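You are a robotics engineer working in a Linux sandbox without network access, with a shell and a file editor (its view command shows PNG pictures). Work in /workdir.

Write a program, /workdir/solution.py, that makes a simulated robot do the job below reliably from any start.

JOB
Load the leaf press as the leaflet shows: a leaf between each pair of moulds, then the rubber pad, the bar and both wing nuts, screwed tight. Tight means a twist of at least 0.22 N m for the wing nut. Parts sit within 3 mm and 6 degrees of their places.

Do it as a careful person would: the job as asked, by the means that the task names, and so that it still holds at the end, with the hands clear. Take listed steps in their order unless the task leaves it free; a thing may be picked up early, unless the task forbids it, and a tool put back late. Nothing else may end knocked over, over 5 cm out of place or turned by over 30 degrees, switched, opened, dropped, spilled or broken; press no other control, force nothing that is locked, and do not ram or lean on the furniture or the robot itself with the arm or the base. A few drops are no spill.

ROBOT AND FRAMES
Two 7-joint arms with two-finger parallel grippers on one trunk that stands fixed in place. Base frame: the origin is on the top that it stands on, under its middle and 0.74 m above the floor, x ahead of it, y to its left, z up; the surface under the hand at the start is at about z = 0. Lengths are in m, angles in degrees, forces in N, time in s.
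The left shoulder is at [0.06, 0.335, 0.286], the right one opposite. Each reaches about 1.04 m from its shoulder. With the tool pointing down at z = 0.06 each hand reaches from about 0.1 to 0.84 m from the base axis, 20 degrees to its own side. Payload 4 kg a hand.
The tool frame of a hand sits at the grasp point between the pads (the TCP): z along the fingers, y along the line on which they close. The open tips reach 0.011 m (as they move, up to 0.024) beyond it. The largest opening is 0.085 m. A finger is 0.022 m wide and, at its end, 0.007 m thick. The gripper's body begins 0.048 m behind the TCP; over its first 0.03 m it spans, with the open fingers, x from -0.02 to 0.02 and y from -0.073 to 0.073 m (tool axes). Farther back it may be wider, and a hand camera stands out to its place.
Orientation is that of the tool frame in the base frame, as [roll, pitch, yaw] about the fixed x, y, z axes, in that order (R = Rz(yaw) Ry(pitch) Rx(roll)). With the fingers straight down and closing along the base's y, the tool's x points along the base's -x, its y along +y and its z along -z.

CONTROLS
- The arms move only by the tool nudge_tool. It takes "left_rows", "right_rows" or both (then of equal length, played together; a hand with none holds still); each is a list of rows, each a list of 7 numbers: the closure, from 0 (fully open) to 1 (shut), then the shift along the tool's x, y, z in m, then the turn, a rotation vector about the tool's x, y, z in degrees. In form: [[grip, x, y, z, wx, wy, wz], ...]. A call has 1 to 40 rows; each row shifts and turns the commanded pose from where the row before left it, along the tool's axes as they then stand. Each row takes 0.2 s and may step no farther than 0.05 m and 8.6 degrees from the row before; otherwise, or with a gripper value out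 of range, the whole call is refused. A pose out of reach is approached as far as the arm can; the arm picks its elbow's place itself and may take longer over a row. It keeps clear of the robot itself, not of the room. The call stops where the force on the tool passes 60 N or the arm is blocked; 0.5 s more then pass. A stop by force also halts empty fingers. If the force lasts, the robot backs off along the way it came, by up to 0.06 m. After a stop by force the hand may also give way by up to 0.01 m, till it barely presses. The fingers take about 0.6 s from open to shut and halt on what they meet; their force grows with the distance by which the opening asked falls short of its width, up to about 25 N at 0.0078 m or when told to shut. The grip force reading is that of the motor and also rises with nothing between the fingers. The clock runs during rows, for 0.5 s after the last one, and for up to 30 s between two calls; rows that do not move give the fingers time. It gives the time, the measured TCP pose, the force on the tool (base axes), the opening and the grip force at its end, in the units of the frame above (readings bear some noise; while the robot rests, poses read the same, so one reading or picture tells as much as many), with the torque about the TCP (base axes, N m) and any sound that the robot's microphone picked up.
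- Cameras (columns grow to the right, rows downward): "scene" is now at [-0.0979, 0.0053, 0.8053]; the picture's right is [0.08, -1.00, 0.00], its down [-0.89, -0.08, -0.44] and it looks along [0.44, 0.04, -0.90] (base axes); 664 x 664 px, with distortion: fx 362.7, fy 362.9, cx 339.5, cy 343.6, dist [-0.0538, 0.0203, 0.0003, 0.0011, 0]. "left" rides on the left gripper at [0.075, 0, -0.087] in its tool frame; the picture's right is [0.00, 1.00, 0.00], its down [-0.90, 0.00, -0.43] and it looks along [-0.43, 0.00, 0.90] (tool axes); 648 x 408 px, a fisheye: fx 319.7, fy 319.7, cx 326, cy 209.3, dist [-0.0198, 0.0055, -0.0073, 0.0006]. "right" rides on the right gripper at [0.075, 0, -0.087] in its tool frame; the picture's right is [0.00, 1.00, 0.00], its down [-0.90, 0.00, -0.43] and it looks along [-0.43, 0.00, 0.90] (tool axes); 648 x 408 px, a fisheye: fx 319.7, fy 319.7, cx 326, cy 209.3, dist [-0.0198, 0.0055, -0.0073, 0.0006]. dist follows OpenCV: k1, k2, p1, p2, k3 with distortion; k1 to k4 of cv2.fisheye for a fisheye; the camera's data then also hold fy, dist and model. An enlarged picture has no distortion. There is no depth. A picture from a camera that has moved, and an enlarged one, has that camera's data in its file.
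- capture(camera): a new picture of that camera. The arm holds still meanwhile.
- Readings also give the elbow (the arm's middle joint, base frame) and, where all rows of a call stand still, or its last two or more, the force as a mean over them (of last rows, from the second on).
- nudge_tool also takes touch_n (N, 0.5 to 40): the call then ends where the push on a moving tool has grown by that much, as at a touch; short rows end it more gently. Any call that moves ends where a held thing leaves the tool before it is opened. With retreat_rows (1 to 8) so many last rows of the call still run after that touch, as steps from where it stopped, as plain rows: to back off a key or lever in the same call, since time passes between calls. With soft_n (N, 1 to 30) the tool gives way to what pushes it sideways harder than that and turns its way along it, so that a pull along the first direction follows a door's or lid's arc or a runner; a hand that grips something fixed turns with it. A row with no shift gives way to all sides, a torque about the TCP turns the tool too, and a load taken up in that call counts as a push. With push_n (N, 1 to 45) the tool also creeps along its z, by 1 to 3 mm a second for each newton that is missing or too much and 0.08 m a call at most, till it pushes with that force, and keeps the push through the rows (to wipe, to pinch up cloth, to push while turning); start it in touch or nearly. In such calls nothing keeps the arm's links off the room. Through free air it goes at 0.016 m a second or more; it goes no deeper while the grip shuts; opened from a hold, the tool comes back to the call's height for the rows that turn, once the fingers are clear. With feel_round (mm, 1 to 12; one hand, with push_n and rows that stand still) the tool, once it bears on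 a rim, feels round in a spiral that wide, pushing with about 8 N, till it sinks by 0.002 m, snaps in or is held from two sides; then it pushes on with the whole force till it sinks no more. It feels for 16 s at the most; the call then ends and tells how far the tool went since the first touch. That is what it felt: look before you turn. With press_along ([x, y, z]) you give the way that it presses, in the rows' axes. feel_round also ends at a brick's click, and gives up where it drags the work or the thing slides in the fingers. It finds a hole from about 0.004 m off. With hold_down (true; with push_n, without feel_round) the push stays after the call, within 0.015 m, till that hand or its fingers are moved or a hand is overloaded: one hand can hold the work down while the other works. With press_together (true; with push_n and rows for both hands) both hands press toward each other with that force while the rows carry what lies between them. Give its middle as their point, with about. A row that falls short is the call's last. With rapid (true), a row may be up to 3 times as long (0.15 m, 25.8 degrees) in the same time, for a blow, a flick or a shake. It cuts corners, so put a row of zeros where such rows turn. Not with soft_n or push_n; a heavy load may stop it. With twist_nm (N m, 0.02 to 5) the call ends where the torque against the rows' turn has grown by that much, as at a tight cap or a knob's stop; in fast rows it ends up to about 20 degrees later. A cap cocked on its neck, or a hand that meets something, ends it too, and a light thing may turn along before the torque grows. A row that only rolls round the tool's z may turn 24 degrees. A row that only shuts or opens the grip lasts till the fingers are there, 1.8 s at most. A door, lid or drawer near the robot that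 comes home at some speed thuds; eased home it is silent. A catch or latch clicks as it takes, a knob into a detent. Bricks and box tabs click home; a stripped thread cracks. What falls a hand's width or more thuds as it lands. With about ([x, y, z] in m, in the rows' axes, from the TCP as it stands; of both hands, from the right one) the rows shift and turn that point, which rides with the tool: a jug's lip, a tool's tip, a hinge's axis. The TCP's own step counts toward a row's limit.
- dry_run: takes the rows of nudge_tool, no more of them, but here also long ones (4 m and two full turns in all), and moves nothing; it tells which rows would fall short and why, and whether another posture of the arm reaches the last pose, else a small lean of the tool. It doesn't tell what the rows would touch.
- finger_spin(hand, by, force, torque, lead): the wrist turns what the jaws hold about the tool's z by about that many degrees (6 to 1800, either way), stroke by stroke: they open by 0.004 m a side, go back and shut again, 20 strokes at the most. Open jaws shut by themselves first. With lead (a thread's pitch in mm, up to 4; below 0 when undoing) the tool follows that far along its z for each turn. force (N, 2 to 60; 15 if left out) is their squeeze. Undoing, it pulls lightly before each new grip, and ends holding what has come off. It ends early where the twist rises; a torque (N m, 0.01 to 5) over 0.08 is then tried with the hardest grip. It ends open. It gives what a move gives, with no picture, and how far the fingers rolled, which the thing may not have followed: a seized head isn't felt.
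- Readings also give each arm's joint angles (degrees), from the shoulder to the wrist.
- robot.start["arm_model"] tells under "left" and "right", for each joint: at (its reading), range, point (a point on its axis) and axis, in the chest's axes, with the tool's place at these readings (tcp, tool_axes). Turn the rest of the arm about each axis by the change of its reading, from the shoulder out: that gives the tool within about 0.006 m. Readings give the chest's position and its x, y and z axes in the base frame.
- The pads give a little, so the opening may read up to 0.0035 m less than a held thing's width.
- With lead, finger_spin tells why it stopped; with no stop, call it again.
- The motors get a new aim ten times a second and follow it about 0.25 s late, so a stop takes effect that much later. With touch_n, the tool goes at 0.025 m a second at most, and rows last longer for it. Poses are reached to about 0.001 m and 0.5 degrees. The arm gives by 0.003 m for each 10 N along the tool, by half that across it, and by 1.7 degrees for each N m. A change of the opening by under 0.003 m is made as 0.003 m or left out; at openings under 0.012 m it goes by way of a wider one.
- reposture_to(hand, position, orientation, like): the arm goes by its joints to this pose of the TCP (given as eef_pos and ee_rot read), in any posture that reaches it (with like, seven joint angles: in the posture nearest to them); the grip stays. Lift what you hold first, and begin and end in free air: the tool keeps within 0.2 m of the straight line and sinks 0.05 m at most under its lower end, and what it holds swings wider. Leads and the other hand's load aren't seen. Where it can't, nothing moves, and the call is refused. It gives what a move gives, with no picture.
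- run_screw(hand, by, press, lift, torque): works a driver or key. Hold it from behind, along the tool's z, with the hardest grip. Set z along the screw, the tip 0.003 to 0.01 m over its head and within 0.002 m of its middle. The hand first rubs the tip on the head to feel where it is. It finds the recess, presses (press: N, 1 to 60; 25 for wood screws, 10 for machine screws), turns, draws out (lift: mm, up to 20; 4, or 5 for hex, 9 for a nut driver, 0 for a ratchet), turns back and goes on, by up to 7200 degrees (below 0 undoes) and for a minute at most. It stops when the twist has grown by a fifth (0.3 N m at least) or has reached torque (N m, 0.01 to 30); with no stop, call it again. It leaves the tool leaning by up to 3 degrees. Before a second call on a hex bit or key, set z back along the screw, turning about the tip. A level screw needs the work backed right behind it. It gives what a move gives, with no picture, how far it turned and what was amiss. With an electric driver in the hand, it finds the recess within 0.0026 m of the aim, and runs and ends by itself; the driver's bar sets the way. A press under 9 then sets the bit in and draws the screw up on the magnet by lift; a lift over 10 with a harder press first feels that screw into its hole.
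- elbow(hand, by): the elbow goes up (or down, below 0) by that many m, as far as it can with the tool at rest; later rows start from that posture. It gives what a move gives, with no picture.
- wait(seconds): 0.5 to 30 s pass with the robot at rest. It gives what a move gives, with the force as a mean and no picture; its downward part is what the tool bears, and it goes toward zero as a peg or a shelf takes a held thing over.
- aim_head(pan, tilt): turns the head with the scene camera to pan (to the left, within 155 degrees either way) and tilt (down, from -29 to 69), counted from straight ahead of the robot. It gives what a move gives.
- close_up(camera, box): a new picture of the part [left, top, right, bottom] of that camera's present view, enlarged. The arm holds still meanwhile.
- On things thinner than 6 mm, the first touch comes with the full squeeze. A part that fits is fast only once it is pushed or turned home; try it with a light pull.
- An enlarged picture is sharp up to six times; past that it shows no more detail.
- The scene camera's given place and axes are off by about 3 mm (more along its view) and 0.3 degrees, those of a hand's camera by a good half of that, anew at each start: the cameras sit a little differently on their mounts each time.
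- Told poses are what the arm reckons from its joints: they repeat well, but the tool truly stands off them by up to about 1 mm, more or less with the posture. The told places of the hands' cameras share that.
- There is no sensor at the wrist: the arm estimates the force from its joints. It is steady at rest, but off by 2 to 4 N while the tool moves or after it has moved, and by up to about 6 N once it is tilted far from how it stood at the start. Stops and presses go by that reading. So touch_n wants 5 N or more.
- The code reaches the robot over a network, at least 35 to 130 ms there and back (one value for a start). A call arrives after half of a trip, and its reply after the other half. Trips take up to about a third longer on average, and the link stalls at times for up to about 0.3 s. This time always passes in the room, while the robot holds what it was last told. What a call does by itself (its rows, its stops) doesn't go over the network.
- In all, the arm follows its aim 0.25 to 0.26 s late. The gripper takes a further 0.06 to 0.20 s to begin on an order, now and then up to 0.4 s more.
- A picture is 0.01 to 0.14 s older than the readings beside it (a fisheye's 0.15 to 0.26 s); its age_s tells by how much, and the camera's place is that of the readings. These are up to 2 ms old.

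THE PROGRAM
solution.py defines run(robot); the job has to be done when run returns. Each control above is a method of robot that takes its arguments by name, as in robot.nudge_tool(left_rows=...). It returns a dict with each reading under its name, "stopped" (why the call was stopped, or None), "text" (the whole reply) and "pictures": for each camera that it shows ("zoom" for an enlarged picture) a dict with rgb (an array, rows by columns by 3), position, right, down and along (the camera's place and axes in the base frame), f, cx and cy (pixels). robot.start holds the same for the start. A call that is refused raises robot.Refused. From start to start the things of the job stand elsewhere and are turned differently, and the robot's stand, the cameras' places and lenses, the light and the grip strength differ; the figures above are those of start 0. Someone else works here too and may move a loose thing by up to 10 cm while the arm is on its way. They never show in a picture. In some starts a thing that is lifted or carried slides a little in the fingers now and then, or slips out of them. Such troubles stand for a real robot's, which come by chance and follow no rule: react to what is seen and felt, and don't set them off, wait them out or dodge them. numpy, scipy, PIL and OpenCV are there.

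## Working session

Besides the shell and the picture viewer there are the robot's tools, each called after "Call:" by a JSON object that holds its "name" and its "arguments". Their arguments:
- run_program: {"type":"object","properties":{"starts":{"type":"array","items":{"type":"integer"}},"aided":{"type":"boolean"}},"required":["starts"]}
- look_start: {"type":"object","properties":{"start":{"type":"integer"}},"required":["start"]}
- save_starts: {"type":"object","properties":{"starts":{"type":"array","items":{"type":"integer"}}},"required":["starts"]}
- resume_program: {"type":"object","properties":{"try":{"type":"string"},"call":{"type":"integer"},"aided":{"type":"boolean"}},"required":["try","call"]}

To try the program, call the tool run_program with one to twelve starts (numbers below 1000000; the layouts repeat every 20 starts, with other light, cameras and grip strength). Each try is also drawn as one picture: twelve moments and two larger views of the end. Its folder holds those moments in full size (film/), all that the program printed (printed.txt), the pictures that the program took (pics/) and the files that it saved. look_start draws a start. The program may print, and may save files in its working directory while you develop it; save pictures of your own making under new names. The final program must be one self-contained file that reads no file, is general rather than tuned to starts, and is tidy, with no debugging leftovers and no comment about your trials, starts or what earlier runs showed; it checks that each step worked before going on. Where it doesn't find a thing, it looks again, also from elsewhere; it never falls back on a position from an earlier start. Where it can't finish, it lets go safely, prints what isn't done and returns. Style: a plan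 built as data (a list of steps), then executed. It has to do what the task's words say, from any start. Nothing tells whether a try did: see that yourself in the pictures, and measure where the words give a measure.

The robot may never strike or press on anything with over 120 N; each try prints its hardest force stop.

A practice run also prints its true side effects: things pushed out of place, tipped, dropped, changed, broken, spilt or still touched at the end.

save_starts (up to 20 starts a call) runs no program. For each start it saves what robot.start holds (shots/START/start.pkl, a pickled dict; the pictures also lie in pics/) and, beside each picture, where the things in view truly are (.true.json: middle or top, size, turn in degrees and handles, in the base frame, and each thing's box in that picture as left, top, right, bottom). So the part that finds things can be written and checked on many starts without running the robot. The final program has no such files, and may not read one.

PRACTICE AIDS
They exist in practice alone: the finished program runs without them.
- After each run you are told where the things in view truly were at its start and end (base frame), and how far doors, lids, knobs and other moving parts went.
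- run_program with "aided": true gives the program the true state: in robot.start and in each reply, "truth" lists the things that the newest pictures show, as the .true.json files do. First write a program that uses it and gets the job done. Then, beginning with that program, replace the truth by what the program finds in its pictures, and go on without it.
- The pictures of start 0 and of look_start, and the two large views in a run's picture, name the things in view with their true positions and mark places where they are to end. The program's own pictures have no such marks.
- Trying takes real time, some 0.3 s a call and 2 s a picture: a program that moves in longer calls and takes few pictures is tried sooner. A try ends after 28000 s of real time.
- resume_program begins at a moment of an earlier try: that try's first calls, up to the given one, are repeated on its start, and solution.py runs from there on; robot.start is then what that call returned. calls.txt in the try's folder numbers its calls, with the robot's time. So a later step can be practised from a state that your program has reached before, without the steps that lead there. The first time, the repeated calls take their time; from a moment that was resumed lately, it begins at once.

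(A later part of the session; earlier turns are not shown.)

```bash
cd /workdir && cat dev/src/a_geometry.py dev/src/b_parts.py
```

```text
"""Load the leaf press: lower moulds, leaves, upper moulds, pad, bar and wing nuts.

Parts are found by fitting their edges to pictures. Grips are chosen against a model of
the bench and of the arms, and each step is checked by eye or by touch.
Lengths are in metres unless multiplied by MM; angles are in degrees.
"""
import itertools
from collections import Counter
from dataclasses import dataclass
from functools import lru_cache

import cv2
import numpy as np
from scipy.spatial.transform import Rotation

MM = 0.001


class Trouble(Exception):
    """A step did not go as it should."""


# ---------------------------------------------------------------- geometry

def pose(x=0.0, y=0.0, z=0.0, yaw=0.0, pitch=0.0, roll=0.0):
    out = np.eye(4)
    out[:3, :3] = Rotation.from_euler("xyz", [roll, pitch, yaw], degrees=True).as_matrix()
    out[:3, 3] = x, y, z
    return out


def moved(frame, points):
    return np.asarray(points) @ frame[:3, :3].T + frame[:3, 3]


def inverse(frame):
    return np.linalg.inv(frame)


def raised(frame, height):
    return pose(z=height) @ frame


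def yaw_of(frame):
    return np.degrees(np.arctan2(frame[1, 0], frame[0, 0]))


def levelled(frame):
    return pose(*frame[:3, 3], yaw=yaw_of(frame))


def tilt_of(frame):
    return np.degrees(np.arccos(np.clip(frame[2, 2], -1, 1)))


def turn_between(a, b):
    """Rotation vector from frame a to frame b, in the axes of a."""
    return Rotation.from_matrix(a[:3, :3].T @ b[:3, :3]).as_rotvec(degrees=True)


def gap_between(a, b):
    return np.linalg.norm(a[:2, 3] - b[:2, 3])


def wrapped(angle, period=360.0):
    return (angle + period / 2) % period - period / 2


def unit(vectors):
    return vectors / np.maximum(np.linalg.norm(vectors, axis=-1, keepdims=True), 1e-12)


def rectangle(length, width, x=0.0, y=0.0):
    return np.array([[-1, -1], [1, -1], [1, 1], [-1, 1]]) * [length / 2, width / 2] + [x, y]


def circle(radius, x=0.0, y=0.0, corners=32):
    angle = np.arange(corners) * 2 * np.pi / corners
    return radius * np.stack([np.cos(angle), np.sin(angle)], 1) + [x, y]


def lens(length, width, corners=16):
    """Outline of a leaf, pointed at both ends."""
    u = np.linspace(-1, 1, corners + 1)[:-1]
    side = np.stack([u * length / 2, -width / 2 * (1 - np.abs(u) ** 2.06)], 1)
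    return np.vstack([side, -side])


class Prism:
    """A convex solid: an anticlockwise outline (mm) between two heights (mm)."""

    def __init__(self, outline, low, high, frame=None):
        frame = np.eye(4) if frame is None else frame
        count = len(outline)
        foot = moved(frame, np.c_[outline, np.full(count, low)] * MM)
        top = moved(frame, np.c_[outline, np.full(count, high)] * MM)
        up = np.tile(frame[:3, 2], (count, 1))
        sides = unit(np.cross(np.roll(top, -1, 0) - top, up))
        self.normals = np.vstack([sides, up[:1], -up[:1]])
        self.offsets = np.sum(self.normals * np.vstack([top, top[:1], foot[:1]]), 1)
        self.starts = np.vstack([top, foot, foot])
        self.ends = np.vstack([np.roll(top, -1, 0), np.roll(foot, -1, 0), top])
        self.faces = np.stack([np.vstack([sides] * 3),
                               np.vstack([up, -up, np.roll(sides, 1, 0)])], 1)

    def hides(self, points, eye):
        """Which points cannot be seen from the eye for this solid."""
        outside = points @ self.normals.T - self.offsets + 0.1 * MM
        rate = (eye - points) @ self.normals.T
        crossing = -outside / np.where(np.abs(rate) < 1e-12, 1e-12, rate)
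        enters = np.where(rate < 0, crossing, 0.0).max(1)
        leaves = np.where(rate >= 0, crossing, 1.0).min(1)
        return enters < leaves

    def distance(self, points):
        return (points @ self.normals.T - self.offsets).max(-1)


class Shape:
    """What a thing looks like: the edges of its solids and the curves on its faces.

    A mark is (outline in mm, height in mm, weight). Edges lower than `floor` (mm) are
    left out, because shadows blur them.
    """

    def __init__(self, solids=(), marks=(), spacing=1.5, floor=-np.inf, edge_weight=1.0):
        self.solids = list(solids)
        lines = [(a, b, faces, edge_weight) for solid in self.solids
                 for a, b, faces in zip(solid.starts, solid.ends, solid.faces)]
        for outline, height, weight in marks:
            ring = np.c_[outline, np.full(len(outline), height)] * MM
            lines += [(a, b, np.array([[0, 0, 1.0], [0, 0, -1.0]]), weight)
                      for a, b in zip(ring, np.roll(ring, -1, 0))]
        points, tangents, faces, weights = [], [], [], []
        for a, b, face_pair, weight in lines:
            length = np.linalg.norm(b - a) / (spacing * MM)
            count = max(1, round(length))
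            for share in (np.arange(count) + 0.5) / count:
                points.append(a + share * (b - a))
                tangents.append(unit(b - a))
                faces.append(face_pair)
                weights.append(weight * length / count)
        keep = (np.array(points)[:, 2] > floor * MM) & (np.array(weights) > 0)
        self.points, self.tangents, self.faces, self.weights = (
            np.array(v)[keep] for v in (points, tangents, faces, weights))
        bend = np.sum(self.faces[:, 0] * self.faces[:, 1], 1)
        self.crease, self.drawn = bend < 0.5, bend < -0.99

    def outline(self, frame, eye, hidden_by=()):
        """Visible edge points, tangents and weights, in the thing's own axes."""
        own_eye = moved(inverse(frame), eye)
        facing = np.einsum("nkj,nj->nk", self.faces, own_eye - self.points) > 0
        seen = np.where(self.crease, facing.any(1), facing[:, 0] != facing[:, 1])
        seen = np.where(self.drawn, facing[:, 0], seen)
        for solid in self.solids:
            seen &= self.drawn | ~solid.hides(self.points, own_eye)
        for place, solid in hidden_by:
            back = inverse(place)
            seen &= ~solid.hides(moved(back @ frame, self.points), moved(back, eye))
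        return self.points[seen], self.tangents[seen], self.weights[seen]


# ---------------------------------------------------------------- the things on the bench
# A part's origin is the middle of its underside, with x along its length.
# The press's x points away from the robot and its y along the row of seats.

SEAT_Y = (99 * MM, -99 * MM, 33 * MM, -33 * MM)
STUD_Y = (148 * MM, -148 * MM)
PLATE_TOP, POCKET_FLOOR, PAD_SEAT, BAR_SEAT, NUT_SEAT = np.array([16, 28.5, 42, 51, 66.5]) * MM
THREAD_START, STUD_TOP, THREAD_PITCH = np.array([74.3, 86, 1.25]) * MM


def block(length, width, high, low=0.0, x=0.0, y=0.0):
    return Prism(rectangle(length, width, x, y), low, high)


def post(radius, high, low=0.0, x=0.0, y=0.0, corners=24):
    return Prism(circle(radius, x, y, corners), low, high)


def holes(radius, spread, height, weight):
    return [(circle(radius, end * spread), height, weight) for end in (1, -1)]


@dataclass(eq=False)
class Kind:
    """A sort of part. `face` serves to find it and `shape` to measure it from close by.

    `tint` bounds its brightness, red over green and green over blue, each as the
    logarithm of the ratio to the table's.
    """
    name: str
    count: int
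    size: tuple
    face: Shape
    shape: Shape
    tint: tuple
    solids: list = None
    rest: float = 0.0

    def __post_init__(self):
        self.solids = self.solids or [block(*self.size)]
        self.length, self.width, self.height = np.array(self.size) * MM


def strip(name, length, height, tint):
    marks = holes(5, 148, height, 6)
    return Kind(name, 1, (length, 40, height),
                Shape(marks=[(rectangle(length, 40), height, 1)] + holes(5, 148, height, 1), spacing=3),
                Shape([block(length, 40, height)], marks, floor=height - 1), tint)


def wing(side):
    outline = np.array([[7.1, 2.4], [18.5, 9.1], [19.1, 10.5], [20.6, 19.5], [20.1, 21.5],
                        [17.8, 23], [13.2, 23], [11.7, 21.8], [7.1, 10.8]])
    return Prism(outline, -1.75, 1.75, pose(yaw=90 - 90 * side, roll=90))


LOWER_MARKS = [(rectangle(52.5, 30.6), 14, 0.5), (lens(49.7, 27), 12.5, 2)]
LOWER_PINS = [post(2.5, 22, 14, x=end * 33.5) for end in (1, -1)]
LOWER = Kind("lower mould", 4, (80, 44, 14),
             Shape(marks=[(rectangle(80, 44), 14, 1), (lens(49.7, 27), 13, 2)], spacing=2),
             Shape([block(80, 43.9, 14)], LOWER_MARKS, spacing=1, floor=12),
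             ((-1.3, 0.4), (-0.15, 0.12), (-0.25, 0.12)), [block(80, 44, 14), *LOWER_PINS])
UPPER = Kind("upper mould", 4, (80, 44, 12),
             Shape(marks=[(rectangle(80, 44), 12, 1), *holes(3.3, 33.5, 12, 1)], spacing=2),
             Shape([block(80, 43.6, 12)], holes(3.3, 33.5, 12, 4), spacing=1, floor=11),
             ((-1.4, 0.6), (-0.1, 0.6), (0.25, 2.0)))
LEAF = Kind("leaf", 4, (50, 27, 1), Shape(marks=[(lens(50, 27), 1, 1)], spacing=2),
            Shape([Prism(lens(50, 27), 0, 1)], spacing=1),
            ((-2.2, -0.2), (-1.2, -0.2), (0.3, 2.0)), [Prism(lens(50, 27, 6), 0, 1)], rest=18 * MM)
PAD = strip("rubber pad", 326, 9, ((-1.6, 0.0), (0.55, 2.0), (-0.3, 0.6)))
BAR = strip("bar", 330, 16, ((-2.2, -0.35), (-0.9, -0.12), (-0.25, 0.3)))
RACK = Kind("rack", 1, (220, 60, 6), Shape(marks=[(rectangle(220, 60), 6, 1)], spacing=3), None,
            ((-1.4, 0.1), (0.1, 0.6), (0.15, 1.0)),
            [block(220, 60, 6)] + [block(12, 36, 18, x=x) for x in (-84, -28, 28, 84)])
NUT_SOLIDS = [post(9.6, 11.2, corners=32), wing(1), wing(-1)]
NUT = Kind("wing nut", 2, (41, 19, 23), None,
           Shape(NUT_SOLIDS, [(circle(4.3), 11.2, 2)], spacing=1), None, NUT_SOLIDS)
NUT_ON_SIDE = pose(y=11.5 * MM, z=9.5 * MM, roll=90)

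RIBS = [rib for y in np.array(SEAT_Y) / MM for side in (1, -1)
        for rib in (block(59.6, 2.1, 19.8, 16, y=y + side * 24.2),
                    block(3.5, 31.2, 19.8, 16, x=side * 42.9, y=y))]
STUDS = [post(4, 84.5, 16, y=y / MM) for y in STUD_Y]
PLATE = block(99.2, 329.3, 16)
PRESS_SOLIDS = [PLATE, block(22, 372, 10), *RIBS, *STUDS]
PRESS_FACE = Shape(marks=[(rectangle(100, 330), 16, 1)], spacing=3)
PRESS_SHAPE = Shape([PLATE, *RIBS, *STUDS], floor=15)

LEAFLET_LEAN = pose(pitch=-60)
LEAFLET_PRINT = [rectangle(18, 170, 283, 114)] + [
    rectangle(32, 112, x, y) for x in (44, 128, 218) for y in (-135, 0, 135)]
LEAFLET_SOLID = Prism(np.array([[0, 0], [155, 0], [155, 257], [148, 257]]), -210, 210, pose(roll=90))
TABLE_TOP = block(3000, 3000, 0, -100)
ROOM_SOLIDS = [block(100, 3000, 2000, x=450), block(3000, 100, 2000, y=670), block(3000, 800, 11, y=-1000),
               block(140, 200, 80, x=325, y=470)]
ROBOT_SOLIDS = [post(55, 900, corners=12)] + [post(52, 340, x=60, y=y, corners=12) for y in (330, -330)]


@dataclass(eq=False)
class Part:
    kind: Kind
    frame: np.ndarray

    @property
    def solids(self):
        return [(self.frame, solid) for solid in self.kind.solids]

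    @property
    def middle(self):
        return moved(self.frame, [0, 0, self.kind.height / 2])

    @property
    def fallen(self):
        return tilt_of(self.frame) > 45


# ---------------------------------------------------------------- the hand

MOUNT = pose(0.075, 0, -0.087, pitch=-25.47) @ pose(yaw=90)
DOWN = pose(pitch=180)
WIDEST = 0.0853


def finger_pads():
    """The open finger pads in the tool's axes; they calibrate the hand's camera."""
    angle = np.radians(np.linspace(0, 90, 6))
    arc = np.c_[6.1 + 4.87 * np.cos(angle), 5.3 + 4.87 * np.sin(angle)]
    outline = np.vstack([[[-10.97, -27], [10.97, -27]], arc, arc[::-1] * [-1, 1]])
    layers = [(42.6, 44.16), (44.16, 49.23), (-44.16, -42.6), (-49.23, -44.16)]
    return Shape([Prism(outline, *layer, pose(x=-0.2 * MM, roll=90)) for layer in layers], spacing=1, floor=-23)


PADS = finger_pads()


def tip_reach(opening):
    """How far the finger tips reach beyond the TCP; they swing on links as they shut."""
    return np.sqrt(0.0575 ** 2 - (0.037 - (WIDEST - opening) / 2) ** 2) - 0.0328


def hand_solids(opening):
    """What of the hand stands in its own camera's way."""
    inner, tip = opening / 2 / MM - 0.7, tip_reach(opening) / MM + 1
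    solids = [block(44, 150, -47, -80)]
    for side in (1, -1):
        solids += [block(24, 15, tip, tip - 40, y=side * (inner + 7.5)),
                   block(34, 40, tip - 36, -60, y=side * (inner + 17))]
    return solids


@lru_cache(maxsize=64)
def hand_balls(opening):
    """The hand as balls (x, y, z, radius) in the tool's axes."""
    inner, tip = opening / 2 / MM, tip_reach(opening) / MM
    corners = np.array([(inner, tip, 9), (inner + 7, tip, 9), (inner + 13, tip - 6, 8),
                        (inner + 13, tip - 27, 8), (inner + 14, tip - 36, 13.5),
                        (inner + 31, tip - 45, 13.5), (62 + inner / 6, -76, 13.5)])
    profile = [(inner, tip - 4, 11), (inner + 7, tip - 4, 11), (inner + 7, tip - 12, 11)]
    for a, b in zip(corners, corners[1:]):
        profile += list(np.linspace(a, b, int(abs(b[0] - a[0]) / 4 + abs(b[1] - a[1]) / 12) + 2))
    balls = [(x * half, side * y, z, 0) for y, z, half in profile
             for side in (1, -1) for x in np.linspace(-1, 1, 5)]
    balls += [(0, y, -67, 20) for y in (-20, 0, 20)] + [(0, 0, z, 46) for z in range(-110, -320, -40)]
    balls += [(78, 0, -100, 24), (55, 0, -108, 20)] + [(56, y, -165, 28) for y in (-28, 0, 28)]
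    return np.array(balls) * MM
```

```bash
cd /workdir && cat dev/src/c_vision.py dev/src/d_find.py
```

```text
# ---------------------------------------------------------------- pictures

class View:
    """A picture with its camera, standing at `frame` or else where the robot says."""

    def __init__(self, picture, frame=None, hidden_by=()):
        self.picture, self.frame, self.hidden_by = picture, frame, list(hidden_by)
        self.rgb = np.asarray(picture["rgb"], np.float32)
        if frame is None:
            u, _, v = np.linalg.svd(np.array([picture[k] for k in ("right", "down", "along")]).T)
            self.frame = pose(*picture["position"])
            self.frame[:3, :3] = u @ v
        self.eye = self.frame[:3, 3]
        self.smooth = cv2.GaussianBlur(self.rgb, (0, 0), 0.8)

    def project(self, points):
        return project(self.picture, moved(inverse(self.frame), points))

    def shows(self, pixels, margin=3):
        height, width = self.rgb.shape[:2]
        return np.all((pixels >= margin) & (pixels < [width - margin, height - margin]), -1)

    def at(self, pixels):
        pixels = pixels.astype(np.float32)
        return cv2.remap(self.smooth, pixels[..., 0], pixels[..., 1], cv2.INTER_CUBIC,
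                         borderMode=cv2.BORDER_REPLICATE)

    def visible(self, points):
        seen = self.shows(self.project(points))
        for place, solid in self.hidden_by:
            back = inverse(place)
            seen &= ~solid.hides(moved(back, points), moved(back, self.eye))
        return seen

    def greens(self):
        """This view with green as its only contrast, which tells a leaf from its imprint."""
        red, green, blue = np.log(self.rgb + 8).transpose(2, 0, 1)
        rgb = np.dstack([100 + 80 * (2 * green - red - blue)] * 3)
        return View({**self.picture, "rgb": rgb}, self.frame, self.hidden_by)

    def colour(self, points):
        return np.median(self.at(self.project(points)[None])[0], 0)


def project(lens_data, points):
    """Pixels of points given in a camera's axes."""
    flat = points[..., :2] / np.maximum(points[..., 2:], 1e-3)
    k = lens_data.get("dist")
    if k is not None and lens_data.get("model") == "fisheye":
        angle = np.arctan2(np.linalg.norm(points[..., :2], axis=-1, keepdims=True), points[..., 2:])
        angle = np.minimum(angle, 1.4)
        flat = unit(points[..., :2]) * angle * np.polyval([*k[::-1], 1], angle ** 2)
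    elif k is not None:
        x, y = flat[..., 0], flat[..., 1]
        r2 = x * x + y * y
        gain = np.polyval([k[4], k[1], k[0], 1], np.minimum(r2, 3.0))
        flat = np.stack([x * gain + 2 * k[2] * x * y + k[3] * (r2 + 2 * x * x),
                         y * gain + 2 * k[3] * x * y + k[2] * (r2 + 2 * y * y)], -1)
    focal = [lens_data["f"], lens_data.get("fy", lens_data["f"])]
    return flat * focal + [lens_data["cx"], lens_data["cy"]]


class Chart:
    """A view redrawn square to the xy plane of a frame, true for things in that plane."""

    def __init__(self, view, frame, half, step):
        self.view, self.frame, self.step = view, frame, step
        counts = np.round(np.broadcast_to(half, 2) / step).astype(int)
        grid = np.mgrid[-counts[0]:counts[0] + 1, -counts[1]:counts[1] + 1].transpose(1, 2, 0)
        self.grid = np.dstack([grid * step, np.zeros(grid.shape[:2])])
        self.points = moved(frame, self.grid)
        self.rgb = np.maximum(view.at(view.project(self.points)), 0)
        seen = view.visible(self.points.reshape(-1, 3)).reshape(grid.shape[:2])
        self.seen = cv2.erode(seen.astype(np.uint8), np.ones((5, 5))) > 0
        level = np.median(self.rgb[self.seen]) if self.seen.any() else 100.0
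        tone = cv2.GaussianBlur(np.log(self.rgb + 0.3 * level + 1), (0, 0), 0.8)
        dx, dy = cv2.Sobel(tone, -1, 0, 1), cv2.Sobel(tone, -1, 1, 0)
        edges = np.dstack([(dx * dx - dy * dy).sum(2), 2 * (dx * dy).sum(2)])
        size = np.linalg.norm(edges, axis=2)
        grain = np.median(size[self.seen]) if self.seen.any() else 1.0
        self.edges = (edges * (self.seen / (size + 12 * grain + 1e-4))[..., None]).astype(np.float32)

    def match(self, shape, attitudes, count=1, apart=0.02):
        """Best places (score, frame) for a shape, tried in these attitudes to the chart."""
        best = np.full(self.seen.shape, -1.0, np.float32)
        which = np.zeros(self.seen.shape, int)
        eye = moved(inverse(self.frame), self.view.eye)

        def on_chart(points):
            return (eye + (points - eye) * eye[2] / (eye[2] - points[:, 2:]))[:, :2]

        for index, attitude in enumerate(attitudes):
            points, tangents, weights = shape.outline(attitude, eye)
            spots = on_chart(moved(attitude, points))
            along = on_chart(moved(attitude, points + tangents * MM)) - spots
            weights = weights * np.linalg.norm(along, axis=1)
            angle = 2 * np.arctan2(along[:, 1], along[:, 0])
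            cells = np.round(spots / self.step).astype(int)
            reach = np.abs(cells).max(0)
            kernel = np.zeros((*(2 * reach + 1), 2), np.float32)
            np.add.at(kernel, tuple((cells + reach).T),
                      -np.c_[np.cos(angle), np.sin(angle)] * (weights / weights.sum())[:, None])
            score = sum(cv2.filter2D(self.edges[..., k], -1, kernel[..., k],
                                     borderType=cv2.BORDER_CONSTANT) for k in (0, 1))
            which[score > best] = index
            best = np.maximum(best, score)
        found = []
        for _ in range(count):
            cell = np.unravel_index(best.argmax(), best.shape)
            found.append((float(best[cell]), self.frame @ pose(*self.grid[cell]) @ attitudes[which[cell]]))
            cv2.circle(best, (int(cell[1]), int(cell[0])), int(apart / self.step), -1.0, -1)
        return found


def edge_offsets(view, points, tangents, reach):
    """How far the picture's edges lie off these edge points, across them, in pixels."""
    pixels = view.project(points)
    along = view.project(points + tangents * 0.1 * MM) - pixels
    scale = view.picture["f"] / np.linalg.norm(points - view.eye, axis=1).mean()
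    foreshortening = np.linalg.norm(along, axis=1) / (0.1 * MM * scale)
    along = unit(along)
    across = along[:, ::-1] * [1, -1]
    reach = max(reach * scale, 1.5)
    steps = np.arange(-np.ceil(reach) - 2, np.ceil(reach) + 2.25, 0.5)
    lines = pixels[:, None] + steps[None, :, None] * across[:, None]
    profile = sum(view.at(lines + k * along[:, None]) for k in (-2, -1, 0, 1, 2)) / 5
    slope = np.linalg.norm(profile[:, 2:] - profile[:, :-2], axis=2)
    steps = steps[1:-1]
    peaks = np.zeros_like(slope)
    middle = slope[:, 1:-1]
    peaks[:, 1:-1] = middle * (middle >= slope[:, :-2]) * (middle > slope[:, 2:])
    pick = (peaks * np.exp(-(steps / reach) ** 2)).argmax(1).clip(1, len(steps) - 2)
    rows = np.arange(len(pick))
    before, peak, after = (slope[rows, pick + k] for k in (-1, 0, 1))
    offsets = steps[pick] + 0.25 * ((after - before) / np.maximum(2 * peak - before - after, 1e-6)).clip(-1, 1)
    clarity = peaks[rows, pick] ** 2 / (peaks[rows, pick] ** 2 + (0.02 * profile.mean((1, 2)) + 1.5) ** 2)
    return pixels, across, offsets, clarity, np.minimum(foreshortening, 1) * view.shows(pixels), scale


# The ways in which a thing may move in a fit: rows of a shift and a turn, in the base axes.
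FREE = np.eye(6)
FLAT, LEVEL, SHIFT = FREE[[0, 1, 5]], FREE[[0, 1, 2, 5]], FREE[:3]


def nudged(frame, change):
    """The frame shifted and turned (radians) about its origin, along the base axes."""
    out = frame.copy()
    out[:3, :3] = Rotation.from_rotvec(change[3:]).as_matrix() @ frame[:3, :3]
    out[:3, 3] += change[:3]
    return out


def fit(shape, frame, views, freedom=LEVEL, reach=2 * MM, stiffness=0.02):
    """Move a shape until its edges lie on the pictures' edges.

    Returns the frame and the share of its visible edges that the pictures bear out.
    """
    prior = stiffness * freedom ** 2 @ [1e6, 1e6, 1e6, 1e3, 1e3, 1e3]
    total, support = np.zeros(len(freedom)), 0.0
    for width in np.geomspace(reach, 0.35 * MM, 8):
        rows, errors, weights, agree, whole = [], [], [], 0.0, 1e-9
        for view in views:
            points, tangents, weight = shape.outline(frame, view.eye, view.hidden_by)
            if len(points) < 8:
                continue
            pixels, across, offsets, clarity, shown, scale = edge_offsets(
                view, moved(frame, points), tangents @ frame[:3, :3].T, width)
            shifts = [view.project(moved(nudged(frame, 1e-5 * way), points)) - pixels for way in freedom]
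            rows.append(np.einsum("knj,nj->nk", shifts, across) / 1e-5)
            errors.append(offsets)
            spread = max(0.5 * width * scale, 0.7)
            weights.append(weight * shown * clarity / (1 + (offsets / spread) ** 2))
            agree += np.sum(weight * shown * clarity * (np.abs(offsets) < max(0.4 * MM * scale, 1.2)))
            whole += np.sum(weight * shown)
        if whole < 5:
            return frame, 0.0
        rows, errors, weights = np.vstack(rows), np.hstack(errors), np.hstack(weights)
        step = np.linalg.solve(rows.T @ (rows * weights[:, None]) + np.diag(prior),
                               rows.T @ (weights * errors) - prior * total)
        total += step
        frame, support = nudged(frame, step @ freedom), agree / whole
    return frame, support


def best_fit(shape, starts, views, freedom=LEVEL, reach=2 * MM):
    """The best of the fits from several starts; parallel edges mislead a single one.

    The starts are tried a few at a time, until the pictures bear one out well.
    """
    best = (starts[0], 0.0)
    for first in range(0, len(starts), 7):
        fits = [fit(shape, start, views, freedom, reach) for start in starts[first:first + 7]]
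        best = max([best, *fits], key=lambda hit: hit[1])
        if best[1] > 0.78:
            break
    return best


def around(frame, *spreads):
    """A frame and rings of frames round it."""
    return [frame] + [pose(*shift) @ frame for spread in spreads for shift in circle(spread, corners=6)]
# ---------------------------------------------------------------- finding things

def tint_of(view, points, table):
    red, green, blue = np.log((view.colour(points) + 4) / (table + 4))
    return green, red - green, green - blue


def has_tint(kind, frame, view, table):
    spots = rectangle(kind.length * 0.55, kind.width * (0.3 if kind is LEAF else 0.75))
    spots = np.vstack([spots, spots * [0.4, 1]])
    tint = tint_of(view, moved(frame, np.c_[spots, np.full(8, kind.height)]), table)
    return all(low <= value <= high for value, (low, high) in zip(tint, kind.tint))


def table_colour(chart):
    colours = chart.rgb[chart.seen]
    order = np.argsort(colours.sum(1))
    return np.median(colours[order[len(order) // 2:len(order) * 9 // 10]], 0)


def find_parts(kind, view, zone, half, rest=None, least=0.45):
    """The parts of a kind that a view shows lying in a zone, as (score, frame)."""
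    rest = kind.rest if rest is None else rest
    step = 2 * MM if kind.length < 0.1 else 3 * MM
    chart = Chart(view, raised(zone, rest + kind.height), half, step)
    if not chart.seen.any():
        return []
    table = table_colour(chart)
    yaws = np.arange(0, 180, min(10.0, np.degrees(4 * step / kind.length)))
    attitudes = [pose(z=-kind.height, yaw=yaw) for yaw in yaws]
    hits = [(score, frame) for score, frame in chart.match(kind.face, attitudes, 3 * kind.count + 9, kind.width / 2)
            if score > least and has_tint(kind, frame, view, table)]
    return [(score, fit(kind.face, frame, [view], FLAT, reach=1.5 * step)[0])
            for score, frame in distinct(kind, hits)]


def distinct(kind, hits):
    """The best of these (score, frame) that do not overlap."""
    kept = []
    for score, frame in sorted(hits, key=lambda hit: -hit[0]):
        if all(gap_between(frame, other) > kind.width * 0.9 for _, other in kept):
            kept.append((score, frame))
    return kept[:kind.count]


def find_press(view):
    chart = Chart(view, pose(0.35, 0, PLATE_TOP), (0.3, 0.45), 3 * MM)
    attitudes = [pose(z=-PLATE_TOP, yaw=yaw) for yaw in np.arange(-30, 30, 1.5)]
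    inside = np.c_[np.vstack([rectangle(0.07, 0.26), rectangle(0.02, 0.2)]), np.full(8, PLATE_TOP)]
    for score, frame in chart.match(PRESS_FACE, attitudes, 5):
        if score > 0.5 and tint_of(view, moved(frame, inside), table_colour(chart))[0] < -0.35:
            return fit(PRESS_FACE, frame, [view], FLAT, reach=4 * MM)[0]
    return None


def find_leaflet(view, press):
    """The frame of the middle of the leaflet's foot, found by its print, or None."""
    step = 3
    chart = Chart(view, press @ pose(x=0.21) @ LEAFLET_LEAN @ pose(x=0.15), (0.27, 0.5), step * MM)
    tone = np.log(chart.rgb.mean(2) + 10)
    ink = np.clip(cv2.dilate(cv2.GaussianBlur(tone, (0, 0), 1.5), np.ones((15, 15))) - tone, 0, 0.7)
    pattern = np.zeros((300 // step, 420 // step), np.float32)
    for patch in LEAFLET_PRINT:
        cv2.fillPoly(pattern, [np.round((patch[:, ::-1] + [210, 0]) / step).astype(np.int32)], 1.0)
    scores = cv2.matchTemplate(ink, cv2.GaussianBlur(pattern, (0, 0), 2), cv2.TM_CCOEFF_NORMED)
    row, column = np.unravel_index(scores.argmax(), scores.shape)
    if scores.max() < 0.4:
        return None
    sight = chart.points[row, column + 210 // step] - view.eye
    return pose(*(view.eye - sight * view.eye[2] / sight[2]), yaw=yaw_of(press))


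def specks(view, zone, half, known, count=4):
    """Small, lone things on the table that no known solid accounts for, as (score, place).

    Their edges run every way, which tells them from the table's rim and from long shadows.
    """
    chart = Chart(view, raised(zone, 0.01), half, 1.5 * MM)
    points = chart.points[::2, ::2]
    on_table = view.eye + (points.reshape(-1, 3) - view.eye) * view.eye[2] / (view.eye[2] - 0.01)
    covered = np.zeros(len(on_table), bool)
    for frame, solid in known:
        covered |= solid.hides(moved(inverse(frame), on_table), moved(inverse(frame), view.eye))
    clear = cv2.dilate(covered.reshape(points.shape[:2]).astype(np.uint8), np.ones((7, 7))) == 0
    edges = chart.edges * np.linalg.norm(chart.edges, axis=2, keepdims=True)
    energy = cv2.blur(np.linalg.norm(edges, axis=2), (2, 2))[::2, ::2] * clear
    edges = cv2.blur(edges, (2, 2))[::2, ::2] * clear[..., None]
    radius = np.hypot(*np.mgrid[-14:15, -14:15]) * 3
    core, ring = (mask / mask.sum() for mask in (radius < 18, (radius > 30) & (radius < 42)))
    score = cv2.filter2D(energy, -1, core - ring) - np.linalg.norm(cv2.filter2D(edges, -1, core), axis=2)
    places = []
    while len(places) < count and score.max() > 0.02:
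        cell = np.unravel_index(score.argmax(), score.shape)
        places.append((float(score[cell]), points[cell]))
        cv2.circle(score, (int(cell[1]), int(cell[0])), 10, 0.0, -1)
    return places


def find_nut(view, place):
    """The frame of a wing nut near a place, standing or on its side, and the fit's worth."""
    chart = Chart(view, pose(place[0], place[1], 0.011), 0.04, 0.6 * MM)
    fits = []
    for attitude in [np.eye(4)] + [NUT_ON_SIDE @ pose(yaw=rock) for rock in (0, 20, -20)]:
        attitudes = [pose(z=-0.011, yaw=yaw) @ attitude for yaw in range(0, 360, 8)]
        frame = chart.match(NUT.shape, attitudes)[0][1]
        fits.append(best_fit(NUT.shape, [frame, *around(frame, MM)[1::2]], [view], FLAT, 1.5 * MM))
    return max(fits, key=lambda hit: hit[1])
```

```bash
cd /workdir && cat dev/src/e_arm.py dev/src/f_planner.py
```

```text
# ---------------------------------------------------------------- the arms

UPPER_ARM, FOREARM, WRIST_TO_TCP = 0.4208, 0.3143, 0.3095
AT_REST = pose(yaw=180) @ DOWN


class Link:
    """The robot's controls, with its latest readings."""

    def __init__(self, robot):
        self.robot, self.readings = robot, dict(robot.start)

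    def call(self, control, **arguments):
        reply = getattr(self.robot, control)(**arguments)
        self.readings.update(reply)
        return reply

    def picture(self, camera, box=None):
        if box is None:
            return self.call("capture", camera=camera)["pictures"][camera]
        return self.call("close_up", camera=camera, box=[float(v) for v in box])["pictures"]["zoom"]


class Reach:
    """What an arm can do with its elbow up.

    A stance is the wrist's bearing, distance and height from the shoulder, the tool's
    lean and its twist. Blending stances gives paths that keep within the joints' ranges.
    """

    def __init__(self, shoulder):
        self.shoulder = np.asarray(shoulder)

    def stance(self, tool):
        wrist = moved(tool, [0, 0, -WRIST_TO_TCP]) - self.shoulder
        bearing = np.degrees(np.arctan2(wrist[1], wrist[0]))
        local = (pose(yaw=-bearing) @ tool)[:3, :3]
        lean = unit(np.cross([0, 0, -1], local[:, 2])) * np.degrees(np.arccos(min(-local[2, 2], 1)))
        upright = AT_REST[:3, :3].T @ Rotation.from_rotvec(-lean, degrees=True).as_matrix() @ local
        return np.array([bearing, np.hypot(*wrist[:2]), wrist[2], *lean[:2], yaw_of(upright)])

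    def tool(self, stance):
        bearing, radius, height, lean_x, lean_y, twist = stance
        lean = pose(x=radius, z=height)
        lean[:3, :3] = Rotation.from_rotvec([lean_x, lean_y, 0], degrees=True).as_matrix()
        return pose(*self.shoulder, yaw=bearing) @ lean @ AT_REST @ pose(z=WRIST_TO_TCP, yaw=twist)

    def joints(self, tool):
        """Joint angles, each counted about its link or about the arm's left."""
        bearing, radius, height, *_, twist = self.stance(tool)
        span = np.hypot(radius, height)
        elbow = np.arccos(np.clip((span ** 2 - UPPER_ARM ** 2 - FOREARM ** 2) / (2 * UPPER_ARM * FOREARM), -1, 1))
        lift = np.arctan2(radius, height) - np.arctan2(FOREARM * np.sin(elbow), UPPER_ARM + FOREARM * np.cos(elbow))
        lift, elbow = np.degrees([lift, elbow])
        hand = inverse(pose(yaw=bearing, pitch=lift + elbow)) @ tool @ pose(yaw=180)
        roll = wrapped(np.degrees(np.arctan2(hand[1, 2], hand[0, 2])), 180)
        hand = pose(yaw=-roll) @ hand
        bend = np.degrees(np.arctan2(hand[0, 2], hand[2, 2]))
        spin = twist + wrapped(yaw_of(pose(pitch=-bend) @ hand) - twist)
        return np.array([bearing, lift, 0.0, elbow, roll, bend, spin])

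    def margin(self, tool):
        """Degrees by which the hardest-pressed joint stays within its range."""
        _, _, _, elbow, _, bend, spin = self.joints(tool)
        return min(3 * (145 - elbow), elbow - 15, 117 - abs(bend), 175 - abs(spin))


class Arm:
    """One arm with its gripper and its camera."""

    def __init__(self, link, side):
        self.link, self.side = link, side
        self.outward = 1 if side == "left" else -1
        joints = link.readings["arm_model"][side]["point"]
        self.reach = Reach(np.add(link.readings["chest position"], [*joints[0][:2], joints[1][2]]))
        self.lens = link.readings["pictures"][side]
        self.mount, self.closure = MOUNT, 0.0
        self.parking = self.reach.tool([min(0, 10 * self.outward), 0.42, 0.36, 0, 0, 0])

    def reading(self, name):
        return self.link.readings[f"{self.side}_{name}"]

    @property
    def tool(self):
        roll, pitch, yaw = self.reading("ee_rot")
        return pose(*self.reading("eef_pos"), yaw, pitch, roll)

    @property
    def opening(self):
        return self.reading("opening")

    def rows_through(self, frames, pace):
        """Rows that lead through these frames; a frame given twice is a pause."""
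        rows, at = [], self.tool
        for goal in frames:
            shift, turn = goal[:3, 3] - at[:3, 3], turn_between(at, goal)
            count = 1 + int(max(np.linalg.norm(shift) / pace, np.linalg.norm(turn) / 8.4))
            for k in range(count):
                axes = at[:3, :3] @ Rotation.from_rotvec(turn * k / count, degrees=True).as_matrix()
                rows.append([self.closure, *(axes.T @ shift / count), *(turn / count)])
            at = goal
        return rows

    def play(self, rows, **options):
        """Run rows; returns why they were stopped, or None."""
        for first in range(0, len(rows), 40):
            chunk = np.array(rows[first:first + 40], float).tolist()
            stopped = self.link.call("nudge_tool", **{f"{self.side}_rows": chunk}, **options)["stopped"]
            if stopped:
                return stopped
        return None

    def move(self, *frames, pace=0.036, **options):
        return self.play(self.rows_through(frames, pace), **options)

    def steer(self, goal, span=0.0):
        """Move to a pose in free air and correct until the readings bear it out.

        Something held that reaches `span` from the tool has its ends brought right, too.
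        """
        for gain in (1.0, 0.7, 0.7, 0.7, 0.7, 0.7):
            shift, turn = (goal - self.tool)[:3, 3], np.radians(goal[:3, :3] @ turn_between(self.tool, goal))
            if np.linalg.norm([*shift, *(0.02 * turn), 0.7 * span * turn[2]]) < 0.55 * MM:
                break
            if self.move(nudged(self.tool, gain * np.r_[shift, turn]), pace=0.015):
                raise Trouble(f"the {self.side} hand was stopped")

    def rise(self, height):
        """Go straight up, slowly at first."""
        start = self.tool
        rows = self.rows_through([raised(start, min(height, 0.02))], 0.007)
        self.play(rows + self.rows_through([raised(start, max(height - 0.02, 0))], 0.03))
        self.settle()

    def roll(self, angle, pace=12.0, advance=0.0):
        """Rows that turn the tool about its own axis."""
        count = int(abs(angle) / pace + 0.999)
        return [[self.closure, 0, 0, advance / count, 0, 0, angle / count] for _ in range(count)]

    def press_down(self, force, rows, **options):
        down = self.tool[:3, :3].T @ [0, 0, -1]
        return self.play(rows, push_n=force, press_along=down.tolist(), **options)

    def still(self, count=1):
        return [[self.closure, 0, 0, 0, 0, 0, 0]] * count

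    def set_opening(self, opening):
        self.closure = float(np.clip(1 - opening / WIDEST, 0, 1))
        self.play(self.still(2))

    def settle(self):
        self.link.call("wait", seconds=0.5)

    def reposture(self, tool):
        mirror = self.outward * np.array([-1, 1, 1, 1, 1, 1, 1])
        like = self.reach.joints(tool) * np.where(np.arange(7) % 2, 1, mirror)
        angles = Rotation.from_matrix(tool[:3, :3]).as_euler("xyz", degrees=True)
        self.link.call("reposture_to", hand=self.side, position=tool[:3, 3].tolist(),
                       orientation=angles.tolist(), like=like.tolist())
        self.settle()

    def viewpoint(self, point, distance, yaw, lean=0.0):
        """The tool's pose from which the camera looks at a point from this far."""
        attitude = pose(yaw=yaw) @ DOWN @ pose(pitch=lean)
        return pose(*(point - moved(attitude @ self.mount, [0, 0, distance]))) @ attitude

    def look(self, around=None, radius=0.05, hidden_by=()):
        """A view from the hand's camera, enlarged round a point if one is given."""
        camera, box = self.tool @ self.mount, None
        if around is not None:
            local = moved(inverse(camera), around)
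            box = box_round(self.lens, project(self.lens, local), radius / np.linalg.norm(local))
        own = [(self.tool, solid) for solid in hand_solids(self.opening)]
        return View(self.link.picture(self.side, box), camera, own + list(hidden_by))

    def calibrate(self):
        """Find how the camera sits on the hand from where it sees the open fingers."""
        view = View(self.link.picture(self.side, [166, 200, 486, 400]), MOUNT)
        pads, _ = fit(PADS, np.eye(4), [view], SHIFT, reach=5 * MM, stiffness=0.001)
        pads, support = fit(PADS, pads, [view], SHIFT)
        if support > 0.6:
            self.mount = inverse(pads) @ MOUNT
        return support > 0.6


def box_round(lens_data, pixel, angle):
    size = np.array(lens_data["rgb"].shape[1::-1])
    half = min(lens_data["f"] * angle, size.min() / 2)
    middle = np.clip(pixel, half, size - half)
    return [*(middle - half), *(middle + half)]
# ---------------------------------------------------------------- choosing grips and routes

class Obstacles:
    """Solids, each with the frame it stands in, to measure clearances against."""

    def __init__(self, solids):
        normals = [solid.normals @ frame[:3, :3].T for frame, solid in solids]
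        self.offsets = np.hstack([solid.offsets + turned @ frame[:3, 3]
                                  for (frame, solid), turned in zip(solids, normals)])
        self.first = np.cumsum([0] + [len(turned) for turned in normals[:-1]])
        self.normals = np.vstack(normals)

    def gaps(self, tools, balls):
        """The least gap to each solid of balls that ride on a tool through these frames."""
        least = np.inf
        for tool in tools:
            depth = self.normals @ moved(tool, balls[:, :3]).T - self.offsets[:, None]
            least = np.minimum(least, (np.maximum.reduceat(depth, self.first) - balls[:, 3]).min(1))
        return least


def part_balls(kind, frame):
    """Points over the underside of a part."""
    along = np.linspace(-0.5, 0.5, int(kind.length / 0.008) + 2) * kind.length
    points = [(x, y * kind.width, 0) for x in along for y in np.linspace(-0.5, 0.5, 5)]
    return np.c_[moved(frame, points), np.zeros(len(points))]


@dataclass(eq=False)
class Grip:
    """Where the tool stands in a part's axes, how wide it holds, and how awkward that is."""
    tool: np.ndarray
    width: float
    slack: float
    cost: float
    leeway: float = 5 * MM

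    @property
    def opening(self):
        return min(self.width + self.slack, WIDEST)

    @property
    def release(self):
        return min(self.width + self.leeway, WIDEST)


def grips_across(turn, width, tip, leans, offsets=(0,), cost=0.0, slacks=(12, 5), leeway=5):
    """Grips on a level part with the finger tips `tip` over its underside (all in mm)."""
    grips = []
    for flip, lean, offset, slack in itertools.product((0, 180), leans, offsets, slacks):
        corner = 9 * abs(np.sin(np.radians(lean)))
        tips = pose(z=(tip + corner) * MM, yaw=turn + flip) @ pose(x=offset * MM) @ DOWN @ pose(pitch=lean)
        grips.append(Grip(tips @ pose(z=-tip_reach(width * MM)), width * MM, slack * MM,
                          cost + (lean / 20) ** 2 + abs(offset) / 10 + 0.5 * (slack < 8), leeway * MM))
    return grips


LEANS = (0, 12, -12, 24, -24, 34, -34)
AWKWARD = 12
HUB_WIDTH, HUB_TURN = 17.7 * MM, -22.5
GRIPS = {
    LOWER: grips_across(90, 80, 5.5, LEANS, slacks=[5]) + grips_across(0, 44, 5.5, LEANS, (0, 14, -14), 0.3),
    UPPER: grips_across(90, 80, 3, LEANS, slacks=[5]) + grips_across(0, 44, 3, LEANS, (0, 14, -14), 0.3),
    LEAF: grips_across(0, 27, -3.5, (0, 12, -12), leeway=1.6),
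    PAD: grips_across(0, 40, 1.5, LEANS),
    BAR: grips_across(0, 40, 2.5, LEANS),
    NUT: grips_across(HUB_TURN, HUB_WIDTH / MM, 1.5, (0, 12, -12, 24, -24), slacks=[14]),
}


def wing_grips(nut):
    """Grips on the wing tips of a nut that lies on its side, with the fingers level."""
    rock = np.degrees(np.arcsin(nut.frame[2, 0]))
    grips = []
    for lean, flip in itertools.product((-25, -12, 0, 12, 25, 35, 45, 55, 65), (0, 180)):
        lowest = pose(y=-7.5 * MM, z=6.2 * MM, yaw=90) @ DOWN @ pose(pitch=-lean)
        tips = lowest @ pose(x=-6.1 * MM * np.sign(lean), z=4.9 * MM)
        tool = inverse(NUT_ON_SIDE @ pose(yaw=rock)) @ tips @ pose(z=-tip_reach(NUT.length), yaw=flip)
        grips.append(Grip(tool, NUT.length - MM, 14 * MM, abs(lean - 45) / 30))
    return grips


@dataclass(eq=False)
class Transfer:
    """A way to take a part and to put it down."""
    arm: Arm
    part: Part
    grip: Grip
    place: np.ndarray
    cost: float

    @property
    def pick(self):
        return self.part.frame @ self.grip.tool


def strain(arm, tool, obstacles, opening):
    """The cost of lowering a hand to a pose: high near joint limits and obstacles."""
    margin = min(arm.reach.margin(tool), arm.reach.margin(raised(tool, 0.07)))
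    if margin < 4:
        return np.inf
    gaps = obstacles.gaps([raised(tool, height) for height in (0, 0.02, 0.045)], hand_balls(opening)) / MM
    if gaps.min() < 0.3:
        return np.inf
    return (max(0, 40 - margin) / 20) ** 2 + np.sum(np.maximum(0, 7 - gaps) ** 2) / 25


def crossing(arm, point):
    """The cost of reaching over to the other arm's side."""
    return (max(0.0, -arm.outward * point[1]) / 0.04) ** 2


def best_transfer(arms, part, places, obstacles):
    """The cheapest way to bring a part to one of the places (frame, cost), or None."""
    best = None
    grips = wing_grips(part) if part.kind is NUT and part.fallen else GRIPS[part.kind]
    for grip, arm in itertools.product(sorted(grips, key=lambda g: g.cost), arms):
        if best and grip.cost >= best.cost:
            break
        taking = grip.cost + crossing(arm, part.middle) + strain(arm, part.frame @ grip.tool, obstacles, grip.opening)
        for place, extra in places:
            if taking + extra < (best.cost if best else np.inf):
                cost = taking + extra + strain(arm, place @ grip.tool, obstacles, grip.release)
                if cost < (best.cost if best else np.inf):
                    best = Transfer(arm, part, grip, place, cost)
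    return best


def route(reach, start, goal, obstacles, balls):
    """Frames that lead up, across and down to a goal, as low as is safe, pausing at the corners."""
    best = (-np.inf, None)
    for rise, tuck in itertools.product((0, 0.02, 0.04, 0.06, 0.09, 0.12, 0.16), (0, 0.05, 0.11)):
        top = min(max(start[2, 3], goal[2, 3]), 0.2) + rise
        a, b = (reach.stance(raised(end, max(0, top - end[2, 3]))) for end in (start, goal))
        shares = np.linspace(0, 1, 3 * int(np.max(np.abs(b - a) / [3.5, 0.03, 0.03, 7, 7, 7.5])) + 4)
        stances = a + shares[:, None] * (b - a)
        stances[:, 1] -= np.clip(stances[:, 1] - 0.28, 0, tuck) * np.sin(np.pi * shares)
        path = [reach.tool(stance) for stance in stances]
        gap = obstacles.gaps(path, balls).min()
        if gap > best[0] + MM:
            best = (gap, [path[0], *path[::3], path[-1], goal])
        if gap > 0.02:
            break
    return best[1]
```

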